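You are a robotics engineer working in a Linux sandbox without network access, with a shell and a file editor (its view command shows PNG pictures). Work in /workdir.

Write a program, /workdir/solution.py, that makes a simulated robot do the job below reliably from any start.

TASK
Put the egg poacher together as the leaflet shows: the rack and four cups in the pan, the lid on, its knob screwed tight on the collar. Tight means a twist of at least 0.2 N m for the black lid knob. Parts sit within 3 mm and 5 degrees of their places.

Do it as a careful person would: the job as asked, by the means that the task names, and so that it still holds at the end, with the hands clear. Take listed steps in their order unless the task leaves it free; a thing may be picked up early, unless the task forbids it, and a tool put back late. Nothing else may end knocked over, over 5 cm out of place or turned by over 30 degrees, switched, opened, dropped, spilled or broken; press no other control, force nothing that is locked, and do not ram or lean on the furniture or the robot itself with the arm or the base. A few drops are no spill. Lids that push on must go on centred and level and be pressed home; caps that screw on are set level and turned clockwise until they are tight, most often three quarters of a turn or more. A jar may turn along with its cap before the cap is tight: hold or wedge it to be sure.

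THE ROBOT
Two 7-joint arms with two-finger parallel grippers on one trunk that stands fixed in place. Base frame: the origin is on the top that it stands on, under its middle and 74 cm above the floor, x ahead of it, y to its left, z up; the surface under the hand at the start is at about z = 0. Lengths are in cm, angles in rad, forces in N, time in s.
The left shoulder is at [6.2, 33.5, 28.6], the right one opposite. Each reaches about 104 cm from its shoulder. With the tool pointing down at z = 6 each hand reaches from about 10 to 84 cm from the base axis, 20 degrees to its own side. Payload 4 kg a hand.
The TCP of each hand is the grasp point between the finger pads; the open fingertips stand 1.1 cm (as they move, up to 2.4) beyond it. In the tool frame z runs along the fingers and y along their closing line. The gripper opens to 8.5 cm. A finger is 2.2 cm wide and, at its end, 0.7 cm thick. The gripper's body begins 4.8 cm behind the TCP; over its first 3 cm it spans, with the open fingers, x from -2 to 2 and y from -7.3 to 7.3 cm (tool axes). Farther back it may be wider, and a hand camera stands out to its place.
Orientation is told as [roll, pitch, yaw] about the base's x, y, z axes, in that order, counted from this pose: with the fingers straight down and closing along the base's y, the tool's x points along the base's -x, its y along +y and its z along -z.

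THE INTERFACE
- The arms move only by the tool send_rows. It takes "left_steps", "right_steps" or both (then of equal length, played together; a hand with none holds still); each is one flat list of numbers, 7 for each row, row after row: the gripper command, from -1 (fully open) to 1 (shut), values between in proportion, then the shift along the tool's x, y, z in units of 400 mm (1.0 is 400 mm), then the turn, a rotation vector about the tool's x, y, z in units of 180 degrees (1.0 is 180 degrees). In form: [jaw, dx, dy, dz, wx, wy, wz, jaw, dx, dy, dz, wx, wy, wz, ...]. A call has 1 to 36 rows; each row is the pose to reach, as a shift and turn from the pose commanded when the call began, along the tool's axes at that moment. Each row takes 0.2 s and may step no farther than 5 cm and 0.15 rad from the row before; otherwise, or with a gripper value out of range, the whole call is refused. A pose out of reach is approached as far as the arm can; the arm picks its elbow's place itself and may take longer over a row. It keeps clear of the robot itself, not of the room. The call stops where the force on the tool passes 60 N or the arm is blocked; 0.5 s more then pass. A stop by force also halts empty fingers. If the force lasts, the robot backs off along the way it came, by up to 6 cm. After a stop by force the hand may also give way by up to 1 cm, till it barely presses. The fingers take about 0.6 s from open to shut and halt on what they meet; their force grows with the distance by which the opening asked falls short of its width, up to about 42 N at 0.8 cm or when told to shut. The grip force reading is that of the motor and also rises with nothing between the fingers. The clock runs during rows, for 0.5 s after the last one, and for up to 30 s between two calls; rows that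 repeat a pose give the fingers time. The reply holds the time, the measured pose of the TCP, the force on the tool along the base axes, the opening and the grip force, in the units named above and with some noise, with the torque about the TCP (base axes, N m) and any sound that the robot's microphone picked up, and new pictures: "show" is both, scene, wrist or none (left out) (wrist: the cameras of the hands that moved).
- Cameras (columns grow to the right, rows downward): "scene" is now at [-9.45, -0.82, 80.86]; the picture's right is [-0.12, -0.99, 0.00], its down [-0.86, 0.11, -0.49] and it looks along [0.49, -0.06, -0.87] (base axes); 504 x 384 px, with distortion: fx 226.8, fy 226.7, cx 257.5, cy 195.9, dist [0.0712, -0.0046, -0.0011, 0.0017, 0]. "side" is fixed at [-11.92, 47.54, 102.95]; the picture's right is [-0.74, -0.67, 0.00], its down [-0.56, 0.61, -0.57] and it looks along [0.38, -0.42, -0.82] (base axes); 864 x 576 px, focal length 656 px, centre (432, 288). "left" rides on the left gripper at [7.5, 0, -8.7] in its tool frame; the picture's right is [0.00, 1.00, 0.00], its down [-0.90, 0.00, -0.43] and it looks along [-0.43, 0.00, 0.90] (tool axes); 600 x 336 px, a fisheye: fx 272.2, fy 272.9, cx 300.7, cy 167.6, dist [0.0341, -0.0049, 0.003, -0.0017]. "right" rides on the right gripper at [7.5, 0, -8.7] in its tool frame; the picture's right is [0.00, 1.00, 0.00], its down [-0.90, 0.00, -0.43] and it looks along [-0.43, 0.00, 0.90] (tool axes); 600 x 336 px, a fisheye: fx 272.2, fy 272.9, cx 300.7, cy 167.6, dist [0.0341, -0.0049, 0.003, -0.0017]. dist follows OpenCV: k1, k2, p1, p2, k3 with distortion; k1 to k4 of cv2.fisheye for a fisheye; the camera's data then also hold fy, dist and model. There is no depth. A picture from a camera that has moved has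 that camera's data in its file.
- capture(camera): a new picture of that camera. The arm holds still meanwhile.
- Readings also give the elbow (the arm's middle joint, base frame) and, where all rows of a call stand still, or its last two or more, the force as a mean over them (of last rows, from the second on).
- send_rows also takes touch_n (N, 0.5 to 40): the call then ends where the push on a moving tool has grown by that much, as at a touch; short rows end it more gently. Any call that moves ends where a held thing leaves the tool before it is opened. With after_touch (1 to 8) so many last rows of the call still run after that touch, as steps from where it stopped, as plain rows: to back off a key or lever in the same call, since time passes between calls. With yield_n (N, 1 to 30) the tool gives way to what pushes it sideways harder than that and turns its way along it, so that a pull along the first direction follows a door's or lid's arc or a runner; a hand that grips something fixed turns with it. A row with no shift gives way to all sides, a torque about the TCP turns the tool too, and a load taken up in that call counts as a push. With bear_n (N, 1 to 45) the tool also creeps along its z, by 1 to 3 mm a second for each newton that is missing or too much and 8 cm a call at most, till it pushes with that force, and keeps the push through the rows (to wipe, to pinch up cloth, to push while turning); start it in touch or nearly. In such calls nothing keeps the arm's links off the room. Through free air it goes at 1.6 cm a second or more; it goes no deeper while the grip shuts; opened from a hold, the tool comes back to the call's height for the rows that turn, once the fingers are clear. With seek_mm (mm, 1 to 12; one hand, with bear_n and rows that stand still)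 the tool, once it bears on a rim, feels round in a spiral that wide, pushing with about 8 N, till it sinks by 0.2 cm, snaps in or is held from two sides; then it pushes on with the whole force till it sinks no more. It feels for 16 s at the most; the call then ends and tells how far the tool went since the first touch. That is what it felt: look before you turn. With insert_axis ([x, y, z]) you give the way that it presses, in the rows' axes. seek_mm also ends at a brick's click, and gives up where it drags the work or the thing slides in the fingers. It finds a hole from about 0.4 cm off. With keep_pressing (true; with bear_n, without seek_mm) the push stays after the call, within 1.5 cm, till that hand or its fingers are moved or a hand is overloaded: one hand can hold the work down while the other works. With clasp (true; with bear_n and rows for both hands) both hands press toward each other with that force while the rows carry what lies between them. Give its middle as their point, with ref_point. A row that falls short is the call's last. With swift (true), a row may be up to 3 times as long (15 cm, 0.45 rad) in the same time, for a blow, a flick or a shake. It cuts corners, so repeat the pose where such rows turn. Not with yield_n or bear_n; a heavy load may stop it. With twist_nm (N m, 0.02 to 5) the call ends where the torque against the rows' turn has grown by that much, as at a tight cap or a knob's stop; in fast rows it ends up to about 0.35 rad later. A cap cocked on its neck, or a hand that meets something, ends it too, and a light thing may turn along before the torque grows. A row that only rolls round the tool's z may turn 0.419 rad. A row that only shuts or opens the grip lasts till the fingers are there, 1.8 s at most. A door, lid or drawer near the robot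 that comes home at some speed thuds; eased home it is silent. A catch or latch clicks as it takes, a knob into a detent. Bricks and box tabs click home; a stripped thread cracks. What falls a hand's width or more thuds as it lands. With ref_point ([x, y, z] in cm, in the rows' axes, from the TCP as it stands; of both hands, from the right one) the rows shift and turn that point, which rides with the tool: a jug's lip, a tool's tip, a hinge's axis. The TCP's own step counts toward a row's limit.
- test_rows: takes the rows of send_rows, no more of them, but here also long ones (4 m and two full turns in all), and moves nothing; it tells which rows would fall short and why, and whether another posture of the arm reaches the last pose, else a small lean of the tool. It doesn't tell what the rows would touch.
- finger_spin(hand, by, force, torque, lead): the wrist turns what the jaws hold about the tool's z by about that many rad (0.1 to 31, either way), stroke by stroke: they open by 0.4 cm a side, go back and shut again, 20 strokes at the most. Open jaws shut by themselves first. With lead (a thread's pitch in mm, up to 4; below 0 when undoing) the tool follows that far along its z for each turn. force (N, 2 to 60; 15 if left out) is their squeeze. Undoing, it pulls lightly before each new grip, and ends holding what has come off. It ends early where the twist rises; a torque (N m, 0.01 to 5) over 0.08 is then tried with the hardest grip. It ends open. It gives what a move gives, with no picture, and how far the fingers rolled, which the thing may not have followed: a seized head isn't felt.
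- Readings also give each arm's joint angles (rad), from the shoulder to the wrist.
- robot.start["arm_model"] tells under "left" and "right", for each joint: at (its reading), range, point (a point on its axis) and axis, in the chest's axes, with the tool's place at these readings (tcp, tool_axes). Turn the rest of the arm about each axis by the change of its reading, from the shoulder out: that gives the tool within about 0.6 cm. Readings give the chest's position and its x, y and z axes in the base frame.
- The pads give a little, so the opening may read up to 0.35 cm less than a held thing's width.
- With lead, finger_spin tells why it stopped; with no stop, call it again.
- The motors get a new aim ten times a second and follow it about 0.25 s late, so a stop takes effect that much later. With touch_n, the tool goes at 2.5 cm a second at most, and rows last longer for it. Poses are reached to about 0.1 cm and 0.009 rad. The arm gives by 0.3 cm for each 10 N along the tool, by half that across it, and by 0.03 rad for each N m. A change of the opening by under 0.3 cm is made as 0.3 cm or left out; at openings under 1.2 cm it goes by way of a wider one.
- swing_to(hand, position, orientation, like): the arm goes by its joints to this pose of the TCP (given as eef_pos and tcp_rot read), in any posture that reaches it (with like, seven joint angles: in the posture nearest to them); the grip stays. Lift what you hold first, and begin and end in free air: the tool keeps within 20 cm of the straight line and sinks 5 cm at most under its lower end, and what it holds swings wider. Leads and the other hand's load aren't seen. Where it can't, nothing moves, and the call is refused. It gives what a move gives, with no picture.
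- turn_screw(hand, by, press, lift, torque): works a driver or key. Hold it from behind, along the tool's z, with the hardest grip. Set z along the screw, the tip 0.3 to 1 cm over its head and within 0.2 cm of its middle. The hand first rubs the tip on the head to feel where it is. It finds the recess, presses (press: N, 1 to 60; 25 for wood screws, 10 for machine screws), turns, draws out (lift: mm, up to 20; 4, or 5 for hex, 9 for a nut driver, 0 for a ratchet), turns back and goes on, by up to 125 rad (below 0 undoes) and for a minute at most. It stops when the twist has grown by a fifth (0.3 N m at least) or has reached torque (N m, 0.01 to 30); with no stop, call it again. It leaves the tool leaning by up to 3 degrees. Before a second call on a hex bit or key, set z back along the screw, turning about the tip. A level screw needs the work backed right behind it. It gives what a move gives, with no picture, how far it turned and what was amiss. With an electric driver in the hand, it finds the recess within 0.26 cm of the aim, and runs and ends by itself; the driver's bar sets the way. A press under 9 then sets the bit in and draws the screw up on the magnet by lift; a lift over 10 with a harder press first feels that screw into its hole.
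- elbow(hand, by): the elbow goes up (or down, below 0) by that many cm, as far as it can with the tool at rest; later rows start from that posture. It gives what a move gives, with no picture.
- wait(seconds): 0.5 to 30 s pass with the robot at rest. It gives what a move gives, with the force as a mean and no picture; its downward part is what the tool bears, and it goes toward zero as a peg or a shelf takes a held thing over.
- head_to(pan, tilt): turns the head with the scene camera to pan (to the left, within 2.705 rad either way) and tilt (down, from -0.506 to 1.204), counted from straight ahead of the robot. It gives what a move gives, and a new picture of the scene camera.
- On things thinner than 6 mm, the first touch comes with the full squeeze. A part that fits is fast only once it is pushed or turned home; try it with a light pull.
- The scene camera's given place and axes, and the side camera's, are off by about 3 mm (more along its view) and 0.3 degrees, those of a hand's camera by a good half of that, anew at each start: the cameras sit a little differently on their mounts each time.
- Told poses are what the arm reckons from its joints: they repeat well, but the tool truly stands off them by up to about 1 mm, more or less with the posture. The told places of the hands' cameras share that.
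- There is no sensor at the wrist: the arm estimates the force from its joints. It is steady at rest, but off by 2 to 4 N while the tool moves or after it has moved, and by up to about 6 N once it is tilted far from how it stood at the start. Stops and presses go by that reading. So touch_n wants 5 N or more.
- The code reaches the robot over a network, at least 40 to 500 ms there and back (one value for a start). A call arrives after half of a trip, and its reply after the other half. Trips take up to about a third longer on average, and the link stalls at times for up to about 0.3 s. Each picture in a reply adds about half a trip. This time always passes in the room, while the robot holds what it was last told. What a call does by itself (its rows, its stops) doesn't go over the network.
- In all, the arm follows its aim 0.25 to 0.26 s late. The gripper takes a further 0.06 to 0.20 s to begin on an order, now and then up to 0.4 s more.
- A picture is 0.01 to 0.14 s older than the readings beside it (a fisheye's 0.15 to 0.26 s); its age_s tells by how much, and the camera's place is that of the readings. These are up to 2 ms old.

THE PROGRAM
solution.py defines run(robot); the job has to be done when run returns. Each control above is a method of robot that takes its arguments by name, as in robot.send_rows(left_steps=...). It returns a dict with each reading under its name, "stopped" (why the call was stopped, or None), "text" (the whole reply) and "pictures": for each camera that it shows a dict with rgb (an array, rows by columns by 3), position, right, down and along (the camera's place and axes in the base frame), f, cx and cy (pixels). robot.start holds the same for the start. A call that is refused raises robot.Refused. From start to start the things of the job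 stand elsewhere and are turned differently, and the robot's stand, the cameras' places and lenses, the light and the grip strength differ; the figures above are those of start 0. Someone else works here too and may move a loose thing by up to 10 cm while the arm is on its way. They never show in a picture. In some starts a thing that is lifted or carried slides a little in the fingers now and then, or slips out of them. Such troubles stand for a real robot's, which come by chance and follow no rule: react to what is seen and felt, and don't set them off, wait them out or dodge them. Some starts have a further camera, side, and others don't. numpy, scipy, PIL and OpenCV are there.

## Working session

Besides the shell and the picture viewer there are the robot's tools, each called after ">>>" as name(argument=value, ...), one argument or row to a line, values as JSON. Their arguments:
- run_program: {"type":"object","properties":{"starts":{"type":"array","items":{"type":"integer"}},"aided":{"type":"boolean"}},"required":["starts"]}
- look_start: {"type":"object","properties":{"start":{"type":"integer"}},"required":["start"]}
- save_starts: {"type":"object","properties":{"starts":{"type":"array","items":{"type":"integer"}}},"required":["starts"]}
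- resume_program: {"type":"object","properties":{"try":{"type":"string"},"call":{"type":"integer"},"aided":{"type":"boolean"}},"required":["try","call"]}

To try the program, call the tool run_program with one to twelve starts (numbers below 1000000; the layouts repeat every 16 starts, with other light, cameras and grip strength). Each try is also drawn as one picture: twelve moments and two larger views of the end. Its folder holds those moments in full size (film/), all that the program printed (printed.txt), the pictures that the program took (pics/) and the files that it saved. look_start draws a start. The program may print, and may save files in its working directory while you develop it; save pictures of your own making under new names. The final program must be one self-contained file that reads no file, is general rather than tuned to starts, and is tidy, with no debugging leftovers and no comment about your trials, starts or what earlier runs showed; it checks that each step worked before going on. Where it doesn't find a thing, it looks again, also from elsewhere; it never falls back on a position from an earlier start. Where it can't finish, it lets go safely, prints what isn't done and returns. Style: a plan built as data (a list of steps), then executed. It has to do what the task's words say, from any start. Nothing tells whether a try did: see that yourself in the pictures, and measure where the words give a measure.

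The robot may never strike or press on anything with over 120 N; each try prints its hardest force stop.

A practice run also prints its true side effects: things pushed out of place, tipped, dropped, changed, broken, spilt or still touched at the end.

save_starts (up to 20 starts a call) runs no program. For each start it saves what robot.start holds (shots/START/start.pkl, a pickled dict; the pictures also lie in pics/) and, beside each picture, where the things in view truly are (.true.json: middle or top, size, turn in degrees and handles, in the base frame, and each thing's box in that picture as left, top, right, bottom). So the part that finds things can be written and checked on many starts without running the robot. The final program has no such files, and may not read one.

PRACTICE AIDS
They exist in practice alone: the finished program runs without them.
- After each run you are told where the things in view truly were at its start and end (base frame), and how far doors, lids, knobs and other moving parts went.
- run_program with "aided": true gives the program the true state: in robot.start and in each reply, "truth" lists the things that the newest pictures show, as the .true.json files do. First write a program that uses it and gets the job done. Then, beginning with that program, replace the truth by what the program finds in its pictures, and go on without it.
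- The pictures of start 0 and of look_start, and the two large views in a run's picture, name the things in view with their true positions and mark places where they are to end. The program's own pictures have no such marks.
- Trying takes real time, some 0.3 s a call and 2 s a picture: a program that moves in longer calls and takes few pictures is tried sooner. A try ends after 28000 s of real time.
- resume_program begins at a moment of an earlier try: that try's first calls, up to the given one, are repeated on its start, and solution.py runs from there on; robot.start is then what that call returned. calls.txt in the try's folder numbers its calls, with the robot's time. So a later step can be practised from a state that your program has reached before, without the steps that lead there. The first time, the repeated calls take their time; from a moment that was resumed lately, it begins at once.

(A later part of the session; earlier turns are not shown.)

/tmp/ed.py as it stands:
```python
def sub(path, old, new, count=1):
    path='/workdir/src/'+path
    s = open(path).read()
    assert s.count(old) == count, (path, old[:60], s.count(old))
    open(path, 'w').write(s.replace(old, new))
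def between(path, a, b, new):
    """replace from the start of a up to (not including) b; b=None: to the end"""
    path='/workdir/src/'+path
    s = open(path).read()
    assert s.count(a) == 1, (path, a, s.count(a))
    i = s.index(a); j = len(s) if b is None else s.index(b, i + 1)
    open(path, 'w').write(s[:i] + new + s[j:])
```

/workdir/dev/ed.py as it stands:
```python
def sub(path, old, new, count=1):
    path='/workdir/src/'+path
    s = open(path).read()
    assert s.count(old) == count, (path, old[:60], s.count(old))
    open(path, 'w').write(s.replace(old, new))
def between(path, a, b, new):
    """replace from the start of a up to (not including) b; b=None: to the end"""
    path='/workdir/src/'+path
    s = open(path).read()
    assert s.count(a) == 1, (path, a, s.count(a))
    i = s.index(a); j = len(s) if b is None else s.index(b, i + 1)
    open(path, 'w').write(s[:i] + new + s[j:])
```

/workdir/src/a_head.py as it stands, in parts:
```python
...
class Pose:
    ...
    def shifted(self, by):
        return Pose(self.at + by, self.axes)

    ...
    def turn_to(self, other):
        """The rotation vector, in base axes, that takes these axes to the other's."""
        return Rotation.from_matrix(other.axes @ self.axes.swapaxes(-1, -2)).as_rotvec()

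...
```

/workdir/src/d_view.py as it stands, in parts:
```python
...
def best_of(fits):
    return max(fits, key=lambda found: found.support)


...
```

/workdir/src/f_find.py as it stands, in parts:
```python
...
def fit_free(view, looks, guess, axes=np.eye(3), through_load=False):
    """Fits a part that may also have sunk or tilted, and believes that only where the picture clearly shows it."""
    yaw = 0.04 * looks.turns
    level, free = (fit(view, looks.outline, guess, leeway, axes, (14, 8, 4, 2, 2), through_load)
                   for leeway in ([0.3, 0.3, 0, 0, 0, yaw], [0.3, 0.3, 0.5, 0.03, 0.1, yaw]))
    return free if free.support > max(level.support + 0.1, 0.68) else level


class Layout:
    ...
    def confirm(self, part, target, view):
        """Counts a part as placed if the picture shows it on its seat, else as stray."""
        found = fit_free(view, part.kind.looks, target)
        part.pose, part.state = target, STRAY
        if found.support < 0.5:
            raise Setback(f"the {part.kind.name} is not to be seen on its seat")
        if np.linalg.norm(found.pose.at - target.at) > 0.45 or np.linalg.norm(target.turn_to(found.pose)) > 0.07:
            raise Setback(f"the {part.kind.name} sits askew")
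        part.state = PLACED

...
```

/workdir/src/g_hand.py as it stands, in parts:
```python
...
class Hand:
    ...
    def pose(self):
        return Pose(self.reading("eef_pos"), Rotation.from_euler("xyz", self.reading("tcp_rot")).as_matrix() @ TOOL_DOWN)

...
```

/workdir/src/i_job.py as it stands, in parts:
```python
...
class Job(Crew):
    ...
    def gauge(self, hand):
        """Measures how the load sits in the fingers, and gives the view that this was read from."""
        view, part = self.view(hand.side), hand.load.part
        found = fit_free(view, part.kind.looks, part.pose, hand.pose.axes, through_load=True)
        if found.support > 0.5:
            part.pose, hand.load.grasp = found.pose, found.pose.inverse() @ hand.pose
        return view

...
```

```bash
cd /workdir/dev && python3 - <<'EOF'
from ed import *
sub('i_job.py',"""        found = fit_free(view, part.kind.looks, part.pose, hand.pose.axes, through_load=True)
        if found.support > 0.5:
""","""        guesses = (part.pose.shifted(slide * hand.pose.axes[:, 0]) for slide in (0.0, -0.8, 0.8, -1.6, 1.6))
        fits = (fit_free(view, part.kind.looks, guess, hand.pose.axes, through_load=True) for guess in guesses)
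        found = next(fits)
        if found.support < 0.7:
            found = best_of([found, *fits])
        if found.support > 0.5:
""")
sub('f_find.py',"target.at) > 0.45 or np.linalg.norm(target.turn_to(found.pose)) > 0.07:","target.at) > 0.75 or np.linalg.norm(target.turn_to(found.pose)) > 0.08:")
EOF
cd ../runs; grep -c REFUSED 01[456]*/log.txt | grep -v ":0"; for s in 20 21; do grep -B5 -A3 "^REFUSED" 016_start$s/log.txt | cut -c1-170; echo; done | head -90
```

```text
016_start16/log.txt:1
016_start17/log.txt:1
016_start19/log.txt:1
016_start20/log.txt:2
016_start21/log.txt:4
016_start22/log.txt:1
016_start25/log.txt:1
016_start26/log.txt:2
016_start27/log.txt:1
016_start28/log.txt:1
    took cup grip 0.45 reads 0.44 29.8 lean 0.15 tilt 0.00
    gauge cup true [15.9 57.4  2.1] belief-true [ 0.07  0.05 -0.02] yaw -0.6 tilt 0.1 / 0 moved [ 0.06  0.07 -0.01] fits (0.70 1.00 0.02)
110 174.3 send_ l 3  [17.37, 54.62, 16.21] [0.0, -0.15, -2.727] w 0.44 29.6 F [0.6, 1.1, 0.8] Mz -0.11  
111 177.6 swing l 0.01  [34.58, 44.32, 18.44] [0.499, 0.178, 2.628] w 0.44 29.3 F [1.2, 0.9, -0.1] Mz -0.19  
!!!!! SETBACK swing_to was refused: it found no way there; nothing moved
REFUSED swing_to swing_to was refused: it found no way there; nothing moved
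112 181.2 swing l 0.02  [29.31, 15.2, 16.88] [-0.002, -0.154, 0.792] w 0.44 29.4 F [0.9, 1.7, 1.4] Mz -0.2  
113 182.1 send_ l 2  [29.28, 15.18, 13.83] [-0.002, -0.152, 0.792] w 0.44 29.4 F [0.2, 0.5, 0.4] Mz 0.01  
    gauge cup true [31.7 13.1  8.1] belief-true [-0.05  0.04  0.05] yaw -0.0 tilt 0.2 / 0 moved [0.03 0.07 0.01] fits (0.72 0.95 0.02)
--
406 662.0 swing r 0.02  [30.32, -32.83, 67.35] [-0.002, 0.642, 3.14] w 5.24 0.1 F [-0.6, -1.0, 0.2] Mz -0.1  
407 665.2 swing l 0.03  [43.37, 4.93, 26.03] [0.002, -0.3, 2.62] w 5.64 0.0 F [-1.1, 0.4, 1.5] Mz 0.02  
    track lid true [35.4   9.5   4.95] belief-true [-0.11  0.01 -0.05] yaw 0.0 tilt 0.0 / 0 moved [-0.08 -0.11 -0.  ] fits (1.00 0.85 0.02)
410 669.7 swing l 0.01  [30.29, 32.86, 67.34] [-0.002, 0.64, 3.138] w 5.64 0.0 F [0.9, 3.6, 1.2] Mz -0.18  
!!!!! SETBACK swing_to was refused: it found no way there; nothing moved
REFUSED swing_to swing_to was refused: it found no way there; nothing moved
411 673.1 swing r 0.03  [38.93, -12.06, 12.03] [0.0, -0.299, -1.569] w 5.24 0.0 F [-2.0, -0.1, 1.6] Mz 0.07  
    track collar true [ 39.   -15.     0.05] belief-true [-0.13 -0.   -0.05] yaw 0.0 tilt 0.0 / 0 moved [-0.11 -0.05  0.  ] fits (1.00 1.00 0.02)
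414 676.7 send_ r 1  [39.03, -11.97, 12.91] [0.002, -0.297, -1.57] w 5.24 0.0 F [-1.1, -0.4, 1.3] Mz -0.23  

    took cup grip 0.45 reads 0.44 38.9 lean 0.00 tilt 0.00
    gauge cup true [27.1 60.2  2. ] belief-true [-0.05  0.1   0.01] yaw 0.1 tilt 1.9 / 1 moved [ 0.68 -0.42  0.01] fits (0.75 1.00 0.07)
154 265.0 send_ l 3  [28.1, 63.4, 16.18] [-0.002, -0.003, 2.569] w 0.44 38.3 F [0.6, 0.1, 1.2] Mz -0.14  
155 267.5 swing l 0.0  [34.32, 47.49, 14.86] [0.323, 0.548, 2.087] w 0.44 38.6 F [-1.9, -0.5, 1.5] Mz -0.22  
!!!!! SETBACK swing_to was refused: it found no way there; nothing moved
REFUSED swing_to swing_to was refused: it found no way there; nothing moved
156 273.2 swing l 0.03  [44.04, 16.23, 16.78] [-0.012, 0.032, 2.368] w 0.44 38.5 F [-1.2, 0.2, 0.3] Mz -0.28  
157 274.2 send_ l 2  [44.17, 16.32, 13.71] [-0.018, 0.024, 2.37] w 0.44 38.1 F [-0.2, -0.8, 0.7] Mz -0.03  
    gauge cup true [42.7 13.5  8.1] belief-true [-0.02 -0.05 -0.01] yaw -0.3 tilt 0.3 / 1 moved [-0.05 -0.02 -0.  ] fits (0.73 1.00 0.02)
--
191 329.2 swing l 0.02  [44.24, 11.36, 21.93] [0.002, 0.003, 3.141] w 1.28 0.0 F [-0.7, -0.7, 0.9] Mz -0.07  
194 335.8 swing l 0.04  [39.44, 17.13, 20.7] [0.0, -0.297, -1.049] w 1.28 0.0 F [-0.3, 0.2, -0.1] Mz -0.31  
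    track pan true [38.9  9.6  0. ] belief-true [ 0.11 -0.03  0.  ] yaw -0.6 tilt 0.0 / 0 moved [-0.03 -0.01  0.  ] fits (0.79 0.82 0.03)
    locate cup near [42.78 11.34  0.  ] support 0.56 mid [42.79 13.33  7.01] tilt/yaw [21. 52.] true ([42.8, 13.1, 6.7], 45, 75.0)
!!!!! SETBACK swing_to was refused: it found no way there; nothing moved
REFUSED swing_to swing_to was refused: it found no way there; nothing moved
197 353.4 swing l 0.02  [46.13, 5.52, 20.66] [-0.004, -0.297, 2.098] w 1.28 0.1 F [1.1, -0.9, -0.2] Mz -0.25  
200 359.5 swing l 0.02  [46.11, 17.15, 20.68] [-0.002, -0.297, -2.098] w 1.28 0.1 F [-1.7, -0.7, 1.7] Mz -0.03  
203 364.6 swing l 0.0  [30.27, 32.84, 67.38] [-0.002, 0.644, 3.139] w 1.28 0.0 F [-1.0, -0.8, 0.4] Mz -0.03  
--
    confirm cup true [42.7  5.8  2.1] belief-true [ 0.03  0.06 -0.  ] yaw -0.3 tilt 0.0 / 0 moved [-0.    0.06 -0.  ] fits (1.00 0.95 0.02)
===== set cup 4 into the rack 600.7
326 605.4 swing l 0.01  [24.38, 32.22, 13.99] [-0.007, -0.599, 2.623] w 1.28 0.0 F [-0.8, -2.8, 1.1] Mz -0.48  
    track cup true [17.8 35.8  0. ] belief-true [-0.    0.11  0.  ] yaw -72.3 tilt 0.0 / 0 moved [ 0.06 -0.13  0.  ] fits (1.00 0.93 0.03)
!!!!! SETBACK swing_to was refused: it found no way there; nothing moved
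REFUSED swing_to swing_to was refused: it found no way there; nothing moved
    track cup true [17.8 35.8  0. ] belief-true [-0.01  0.11  0.  ] yaw -0.2 tilt 0.0 / 0 moved [-0.01  0.    0.  ] fits (1.00 0.93 0.03)
331 613.5 swing l 0.01  [30.33, 32.87, 67.41] [-0.002, 0.642, 3.14] w 1.28 0.0 F [-0.9, 0.8, -0.7] Mz -0.28  
332 615.6 swing r 0.1  [43.17, -13.22, 55.5] [-0.099, 0.342, -2.82] w 2.2 0.1 F [1.9, -0.4, -1.4] Mz 0.21  
--
    took knob grip 3.55 reads 3.56 41.6 lean 0.00 tilt 0.00
    gauge knob true [ 35.5 -34.5   1.9] belief-true [0.09 0.02 0.07] yaw 0.0 tilt 0.1 / 0 moved [ 0.1  -0.06  0.  ] fits (0.81 0.90 0.02)
572 1034.5 send_ r 3  [35.47, -34.44, 13.44] [0.0, 0.004, -2.616] w 3.56 41.6 F [-0.2, -1.6, -2.6] Mz 0.01  
573 1038.5 swing r 0.02  [29.83, -16.98, 13.8] [-0.52, 0.337, -1.574] w 3.56 41.4 F [-2.1, -1.5, -2.5] Mz -0.22  
!!!!! SETBACK swing_to was refused: it found no way there; nothing moved
REFUSED swing_to swing_to was refused: it found no way there; nothing moved
574 1042.3 swing r 0.05  [38.99, 9.54, 18.26] [0.0, -0.006, 0.038] w 3.56 41.6 F [-0.5, -1.5, -2.2] Mz 0.15  
575 1043.3 send_ r 2  [39.04, 9.5, 15.06] [-0.002, 0.006, 0.038] w 3.56 41.4 F [0.0, 0.6, -1.4] Mz 0.16  
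    gauge knob true [39.   9.4 12.2] belief-true [-0.1  -0.03  0.03] yaw 0.0 tilt 0.4 / 0 moved [-0.03 -0.2   0.  ] fits (0.83 0.82 0.02)
```

```bash
cd /workdir && ls && wc -l src/*.py && cat src/a_head.py src/b_arm.py src/c_room.py
```

```text
build.sh
dev
m0.png
m1.png
pics
runs
shots
solution.py
src
src_015
start0
  114 src/a_head.py
  122 src/b_arm.py
  134 src/c_room.py
  229 src/d_view.py
  190 src/e_parts.py
  285 src/f_find.py
  124 src/g_hand.py
  154 src/h_crew.py
  332 src/i_job.py
   42 src/z_plan.py
 1726 total
"""Puts the egg poacher together: rack, four cups, lid, collar and knob, in the leaflet's order.

Lengths are in cm, angles in rad, forces in N; places are in the robot's base frame.
"""
from contextlib import suppress
from dataclasses import dataclass, field, replace
from itertools import product

import cv2
import numpy as np
from scipy import ndimage
from scipy.spatial.distance import cdist
from scipy.spatial.transform import Rotation

UP = np.array([0.0, 0.0, 1.0])
TOOL_DOWN = np.diag([-1.0, 1.0, -1.0])
SIDES = ("left", "right")


class Setback(Exception):
    """Something did not go as meant; the step may look again and try anew."""


# ---------------------------------------------------------------- geometry

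def unit(v):
    return v / np.maximum(np.linalg.norm(v, axis=-1, keepdims=True), 1e-9)


def dot(a, b):
    return (a * b).sum(-1)


def wrap(angle, period=2 * np.pi):
    return (angle + period / 2) % period - period / 2


def around(count):
    return np.arange(count) * 2 * np.pi / count


def heading(angle):
    """The level unit vectors at these angles."""
    return np.stack([np.cos(angle), np.sin(angle), np.zeros_like(angle)], -1)


def turn(vector):
    return Rotation.from_rotvec(vector).as_matrix()


def spin(angle):
    return turn(np.multiply.outer(angle, UP))


def tool_axes(yaw, lean=0.0):
    """The tool pointing down, leaning about its closing line, then turned about the upright."""
    return spin(yaw) @ turn(np.multiply.outer(lean, [0.0, 1.0, 0.0])) @ TOOL_DOWN


def apart(a, b):
    """The level distance between places."""
    return np.linalg.norm(np.asarray(a)[..., :2] - np.asarray(b)[..., :2], axis=-1)


def cast(eye, points, height):
    """Where the lines of sight to these points cross a level plane."""
    rays = points - eye
    return eye + rays * (height - eye[2]) / rays[..., 2:]


@dataclass(eq=False)
class Pose:
    """A place with axes, or a batch of them."""
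    at: np.ndarray
    axes: np.ndarray = field(default_factory=lambda: np.eye(3))

    @staticmethod
    def stack(poses):
        return Pose(np.array([p.at for p in poses], float), np.array([p.axes for p in poses]))

    def __getitem__(self, index):
        return Pose(self.at[index], self.axes[index])

    def __matmul__(self, other):
        return Pose(self.at + dot(self.axes, other.at[..., None, :]), self.axes @ other.axes)

    def inverse(self):
        axes = self.axes.swapaxes(-1, -2)
        return Pose(-dot(axes, self.at[..., None, :]), axes)

    def place(self, points):
        return np.asarray(points) @ self.axes.swapaxes(-1, -2) + self.at[..., None, :]

    def own(self, point):
        """A point, told in these axes."""
        return self.inverse().place([point])[..., 0, :]

    def shifted(self, by):
        return Pose(self.at + by, self.axes)

    def level(self, height):
        return Pose(np.array([*self.at[:2], height]), spin(self.yaw))

    def turn_to(self, other):
        """The rotation vector, in base axes, that takes these axes to the other's."""
        return Rotation.from_matrix(other.axes @ self.axes.swapaxes(-1, -2)).as_rotvec()

    @property
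    def yaw(self):
        return np.arctan2(self.axes[..., 1, 0], self.axes[..., 0, 0])

    @property
    def tilt(self):
        return np.arccos(np.clip(self.axes[..., 2, 2], -1, 1))
# ---------------------------------------------------------------- the robot's shape and reach

WIDEST = 8.5
PAD_HALF = 1.1
CAMERA = Pose(np.array([7.5, 0.0, -8.7]), turn([0.0, -0.445, 0.0]) @ spin(np.pi / 2))
PARKED = np.array([0.0, -0.35, 0.0, 1.05, 0.0, 1.8, 0.0])
SWIVELS = (0.0, -0.3, 0.3, -0.65, 0.65, -1.0, 1.0)

# Bulk is told as balls: rows of x, y, z and radius.
MAST = np.array([[0, 0, 2.5, 5.7], [-9.5, 0, 84, 11]]
                + [[x, 0, 11, 3.7] for x in (-8, -4.5, -1, 2, 5)]
                + [[-0.25 * (z - 13), 0, z, 3.0] for z in range(16, 76, 4)])
PALM = np.array([[0, 0, -6.8, 2.8], [0, 0, -10, 4.1], [0, 0, -13.5, 4.1], [0, 0, -17, 4.1], [0, 0, -21, 4.1],
                 [0, 0, -25.5, 4.6], [0, -4.8, -7.3, 2.3], [0, 4.8, -7.3, 2.3], [-4.6, 0, -10.5, 3.0],
                 [5.0, -2.6, -15, 2.7], [5.0, 2.6, -15, 2.7], [7.8, 0, -9.8, 2.3]])
NOTHING = np.zeros((0, 4))


def tip_reach(opening):
    """How far the fingertips stand beyond the TCP."""
    return np.interp(opening, [1.5, 4.0, 5.5, 7.0, WIDEST], [2.44, 2.23, 2.01, 1.63, 1.09])


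def hand_balls(opening):
    """The hand's bulk in its tool frame."""
    finger = [(-0.55, 0.35, 0.65, 0.7), (0.55, 0.35, 0.65, 0.7), (0, 0.5, 2.1, 1.25), (0, 0.9, 3.7, 1.5),
              (0, 1.2, 5.6, 2.0)]
    return np.vstack([PALM, [[x, side * (opening / 2 + out), tip_reach(opening) - back, radius]
                             for side in (-1, 1) for x, out, back, radius in finger]])


def moved(balls, pose):
    centres = pose.place(balls[:, :3])
    return np.concatenate([centres, np.broadcast_to(balls[:, 3:], (*centres.shape[:-1], 1))], -1)


def bottom(balls):
    return (balls[..., 2] - balls[..., 3]).min(-1)


def angle_about(axis, a, b):
    return np.arctan2(dot(np.cross(a, b), axis), dot(a, b) - dot(a, axis) * dot(b, axis))


class Arm:
    """One arm's kinematics. Postures come in batches, one to a row."""

    def __init__(self, model, chest):
        self.zero = np.array(model["at"])
        self.limits = np.array(model["range"]) + [0.1, -0.1]
        self.points = chest.place(model["point"])
        self.axes = unit(np.array(model["axis"]) @ chest.axes.T)
        self.tool = chest @ Pose(np.array(model["tcp"]), Rotation.from_matrix(model["tool_axes"]).as_matrix().T)
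        self.shoulder = np.array([*self.points[0, :2], self.points[1, 2]])
        self.base = np.array([[*self.shoulder[:2], z, 5.3] for z in (2, 7, 12, 17, 22)])
        self.lengths = np.linalg.norm(np.diff([*self.points[1::2], self.tool.at], axis=0), axis=1)

    def forward(self, q):
        """The tool's pose, and a point on each joint's axis and its direction."""
        link, points, axes = Pose(np.zeros((len(q), 3)), np.tile(np.eye(3), (len(q), 1, 1))), [], []
        for point, axis, angle in zip(self.points, self.axes, (q - self.zero).T):
            points.append(link.axes @ point + link.at)
            axes.append(link.axes @ axis)
            turned = link.axes @ turn(np.outer(angle, axis))
            link = Pose(points[-1] - turned @ point, turned)
        return link @ self.tool, np.stack(points, 1), np.stack(axes, 1)

    def follow(self, q, goal, rounds=4):
        """The postures that reach the goal with the least joint motion, as rows do, and which of them do."""
        for _ in range(rounds):
            tool, points, axes = self.forward(q)
            miss = np.hstack([(goal.at - tool.at) / 30, tool.turn_to(goal)])
            rates = np.concatenate([np.cross(axes, tool.at[:, None] - points) / 30, axes], 2)
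            q = q + (rates @ np.linalg.solve(rates.swapaxes(1, 2) @ rates + 1e-4 * np.eye(6), miss[..., None]))[..., 0]
        return q, np.linalg.norm(miss, axis=1) < 0.005

    def within(self, q):
        return ((q > self.limits[:, 0]) & (q < self.limits[:, 1])).all(1)

    def solve(self, goal, swivel):
        """Postures for the goals with the elbow swivelled so far from the top, and which of them are real."""
        upper, fore, hand = self.lengths
        reach = goal.at - hand * goal.axes[..., 2] - self.shoulder
        line = unit(reach)
        side = unit(np.cross(UP, line))
        out = np.cross(line, side) * np.cos(swivel)[:, None] + side * np.sin(swivel)[:, None]
        bend = np.arccos(np.clip((dot(reach, reach) - upper ** 2 - fore ** 2) / (2 * upper * fore), -1, 0.99))
        rise = np.arctan2(fore * np.sin(bend), upper + fore * np.cos(bend))[:, None]
        elbow = line * np.cos(rise) + out * np.sin(rise)
        q = np.zeros((len(line), 7))
        q[:, 0] = np.arctan2(elbow[:, 1], elbow[:, 0]) * np.sign(self.axes[0, 2])
        q[:, 1], q[:, 3], q[:, 5] = np.arccos(elbow[:, 2]), bend, 1.0
        _, points, axes = self.forward(q)
        q[:, 2] = angle_about(axes[:, 2], points[:, 5] - points[:, 4], line)
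        tool, points, axes = self.forward(q)
        q[:, 4] = angle_about(axes[:, 4], tool.axes[..., 2], goal.axes[..., 2])
        q[:, 5] = np.arccos(np.clip(dot(unit(points[:, 5] - points[:, 4]), goal.axes[..., 2]), -1, 1))
        tool, _, axes = self.forward(q)
        q[:, 6] = angle_about(axes[:, 6], tool.axes[..., 0], goal.axes[..., 0])
        q, real = self.follow(q, goal)
        flipped = wrap(q * [1, -1, 1, 1, 1, 1, 1] + [np.pi, 0, np.pi, 0, 0, 0, 0])
        q = np.where(np.abs(wrap(q[:, 2:3])) < 2.0, wrap(q), flipped)
        return q, real & self.within(q)

    def balls(self, q, carried):
        """The bulk of upper arm, forearm and hand; `carried` is the hand's own, with its load."""
        tool, points, axes = self.forward(q)
        shoulder, elbow, wrist = points[:, 1], points[:, 3], points[:, 5]

        def hinge(i, half, radius):
            return [(points[:, i] + way * half * axes[:, i], radius) for way in (-1, 1)]

        def limb(a, b, *spots):
            return [(a + share * (b - a), radius) for share, radius in spots]

        upper = hinge(1, 2.8, 5.4) + limb(shoulder, elbow, (0.2, 6.3), (0.36, 5.4), (0.5, 5), (0.64, 5.4), (0.8, 6.3))
        fore = (hinge(3, 2.8, 5.4) + limb(elbow, wrist, (0.24, 5.8), (0.43, 4.8), (0.62, 4.2), (0.8, 4.8))
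                + hinge(5, 2.0, 4.4))
        limbs = [np.stack([np.c_[at, np.full(len(q), radius)] for at, radius in part], 1) for part in (upper, fore)]
        return *limbs, moved(carried, tool)


# ---------------------------------------------------------------- keeping clear of things

ROBOT_GAP = 1.2
ROOM_GAP = 3.0
PART_GAP = 0.4
CLOSE = 3.0
SILL_DEPTH = 8.0
LEAFLET_WIDTH, LEAFLET_HEIGHT, LEAFLET_LEAN = 42.0, 26.5, 0.35


@dataclass
class Room:
    """The mat, with a wall along its right and far edges, and the leaflet that stands on it."""
    right: float
    left: float
    near: float
    far: float
    leaflet: np.ndarray

    def on_mat(self, points, margin):
        x, y = points[..., 0], points[..., 1]
        return np.minimum.reduce([y - self.right, self.left - y, x - self.near, self.far - x]) > margin

    def from_leaflet(self, points):
        x, y, z = np.moveaxis(points - self.leaflet, -1, 0)
        gaps = [z * np.sin(LEAFLET_LEAN) - x * np.cos(LEAFLET_LEAN), np.abs(y) - LEAFLET_WIDTH / 2, z - LEAFLET_HEIGHT]
        return np.linalg.norm(np.maximum(gaps, 0), axis=0)

    def leaflet_balls(self):
        return np.array([[*(self.leaflet + [z * np.tan(LEAFLET_LEAN) + 2, y, z]), 3.5]
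                         for y in np.linspace(-20, 20, 11) for z in np.linspace(0, LEAFLET_HEIGHT - 1, 8)])

    def from_furniture(self, points):
        x, y, _ = np.moveaxis(points, -1, 0)
        return np.minimum.reduce([self.from_leaflet(points), y - self.right, self.far - SILL_DEPTH - x])


def clearance(balls, posts):
    """How far each set of balls stays out of the posts, which are upright cylinders: rows of x, y, top and radius."""
    least = np.full(balls.shape[:-1], np.inf)
    for x, y, top, radius in posts:
        gaps = np.array([apart(balls, [x, y]) - radius, balls[..., 2] - top])
        least = np.minimum(least, np.hypot(*np.maximum(gaps, 0)) + np.minimum(gaps.max(0), 0))
    return (least - balls[..., 3]).min(-1)


@dataclass
class Space:
    """What one arm has to keep clear of."""
    arm: Arm
    carried: np.ndarray
    room: Room
    robot: np.ndarray
    posts: np.ndarray
    floor: float = -3.0

    def slack(self, q):
        """By how much each posture keeps more than the gaps asked; below zero it comes too near."""
        upper, fore, hand = self.arm.balls(q, self.carried)
        balls = np.concatenate([upper, fore, hand], 1)
        centres, radii = balls[..., :3], balls[..., 3]
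        robot = cdist(centres.reshape(-1, 3), self.robot[:, :3]) - self.robot[:, 3]
        gaps = [robot.min(1).reshape(radii.shape) - radii - ROBOT_GAP,
                self.room.from_furniture(centres) - radii - ROOM_GAP,
                hand[..., 2] - hand[..., 3] - self.floor,
                clearance(hand, self.posts)[:, None] - PART_GAP]
        own = np.concatenate([upper, np.broadcast_to(self.arm.base, (len(q), *self.arm.base.shape))], 1)
        own_gap = np.linalg.norm(hand[:, :, None, :3] - own[:, None, :, :3], axis=-1) - own[:, None, :, 3]
        gaps.append(own_gap.min(2) - hand[..., 3] - ROBOT_GAP)
        return np.minimum.reduce([gap.min(1) for gap in gaps])

    def postures(self, goals, rise):
        """Ways to be at one of the goals and go straight up from it: (goal's index, posture on top, cost)."""
        index = np.flatnonzero(bottom(moved(PALM, goals)) > PART_GAP)
        index, swivel = np.repeat(index, len(SWIVELS)), np.tile(SWIVELS, len(index))
        q, good = self.arm.solve(goals[index], swivel)
        slack = np.full(len(q), CLOSE)
        for height in np.linspace(0, rise, int(np.ceil(rise / 4)) + 1):
            index, swivel, q, slack = index[good], swivel[good], q[good], slack[good]
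            if not len(q):
                return index, q, slack
            q, good = self.arm.follow(q, goals[index].shifted(height * UP))
            slack = np.minimum(slack, self.slack(q))
            good &= self.arm.within(q) & (slack > 0)
        cramped = np.maximum(0.3 - np.minimum(q - self.arm.limits[:, 0], self.arm.limits[:, 1] - q), 0).sum(1)
        cost = 0.8 * np.abs(swivel) + 0.6 * (CLOSE - slack) + 3 * cramped
        return index[good], q[good], cost[good]

    def passable(self, starts, ends, step, least, sway):
        """Which of these joint-space lines stay clear, sink little and sway the load by no more than allowed."""
        count = int(np.abs(ends - starts).max() / step) + 2
        share = np.linspace(0, 1, count)[:, None]
        q = (starts[:, None] * (1 - share) + ends[:, None] * share).reshape(-1, 7)
        tool = self.arm.forward(q)[0]
        at, upward = tool.at.reshape(-1, count, 3), tool.axes[:, 2].reshape(-1, count, 3)
        chord = at[:, :1] * (1 - share) + at[:, -1:] * share
        good = np.linalg.norm(at - chord, axis=-1).max(1) < 17
        good &= at[..., 2].min(1) > np.minimum(at[:, 0, 2], at[:, -1, 2]) - 4
        good &= dot(upward, upward[:, :1]).min(1) >= np.cos(sway)
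        if good.any():
            good[good] = self.slack(q.reshape(-1, count, 7)[good].reshape(-1, 7)).reshape(-1, count).min(1) > least
        return good

    def route(self, start, goal, sway=np.pi):
        """Postures by which the joints can swing from start to goal, or None."""
        least = min(self.slack(np.array([start, goal])).min(), 0) - 0.05
        if self.passable(start[None], goal[None], 0.04, least, sway)[0]:
            return [goal]
        random = np.random.default_rng(0)
        for stops, spread in ((1, 0.2), (2, 0.2), (1, 0.5), (2, 0.5), (3, 0.4)):
            share = np.linspace(0, 1, stops + 2)[:, None]
            paths = np.tile(start * (1 - share) + goal * share, (400, 1, 1))
            via = paths[:, 1:-1].reshape(-1, 7)
            if sway < np.pi:
                tool = self.arm.forward(via)[0]
                upright = self.arm.forward(start[None])[0].axes[0]
                axes = spin(wrap(tool.yaw - Pose(start[:3], upright).yaw)) @ upright
                shift = random.normal(0, 25 * spread, (len(via), 3))
                via = self.arm.follow(via, Pose(tool.at + shift, axes))[0]
            else:
                via = via + random.normal(0, spread, via.shape)
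            paths[:, 1:-1] = via.reshape(-1, stops, 7)
            paths = paths[(self.arm.within(via) & (self.slack(via) > 0)).reshape(-1, stops).all(1)]
            paths = paths[np.argsort(np.linalg.norm(np.diff(paths, axis=1), axis=2).sum(1))][:60]
            for step in (0.2, 0.04):
                for leg in range(stops + 1):
                    if len(paths):
                        paths = paths[self.passable(paths[:, leg], paths[:, leg + 1], step, least, sway)][:30]
                paths = paths[:4]
            if len(paths):
                return list(paths[0, 1:])
        return None
```

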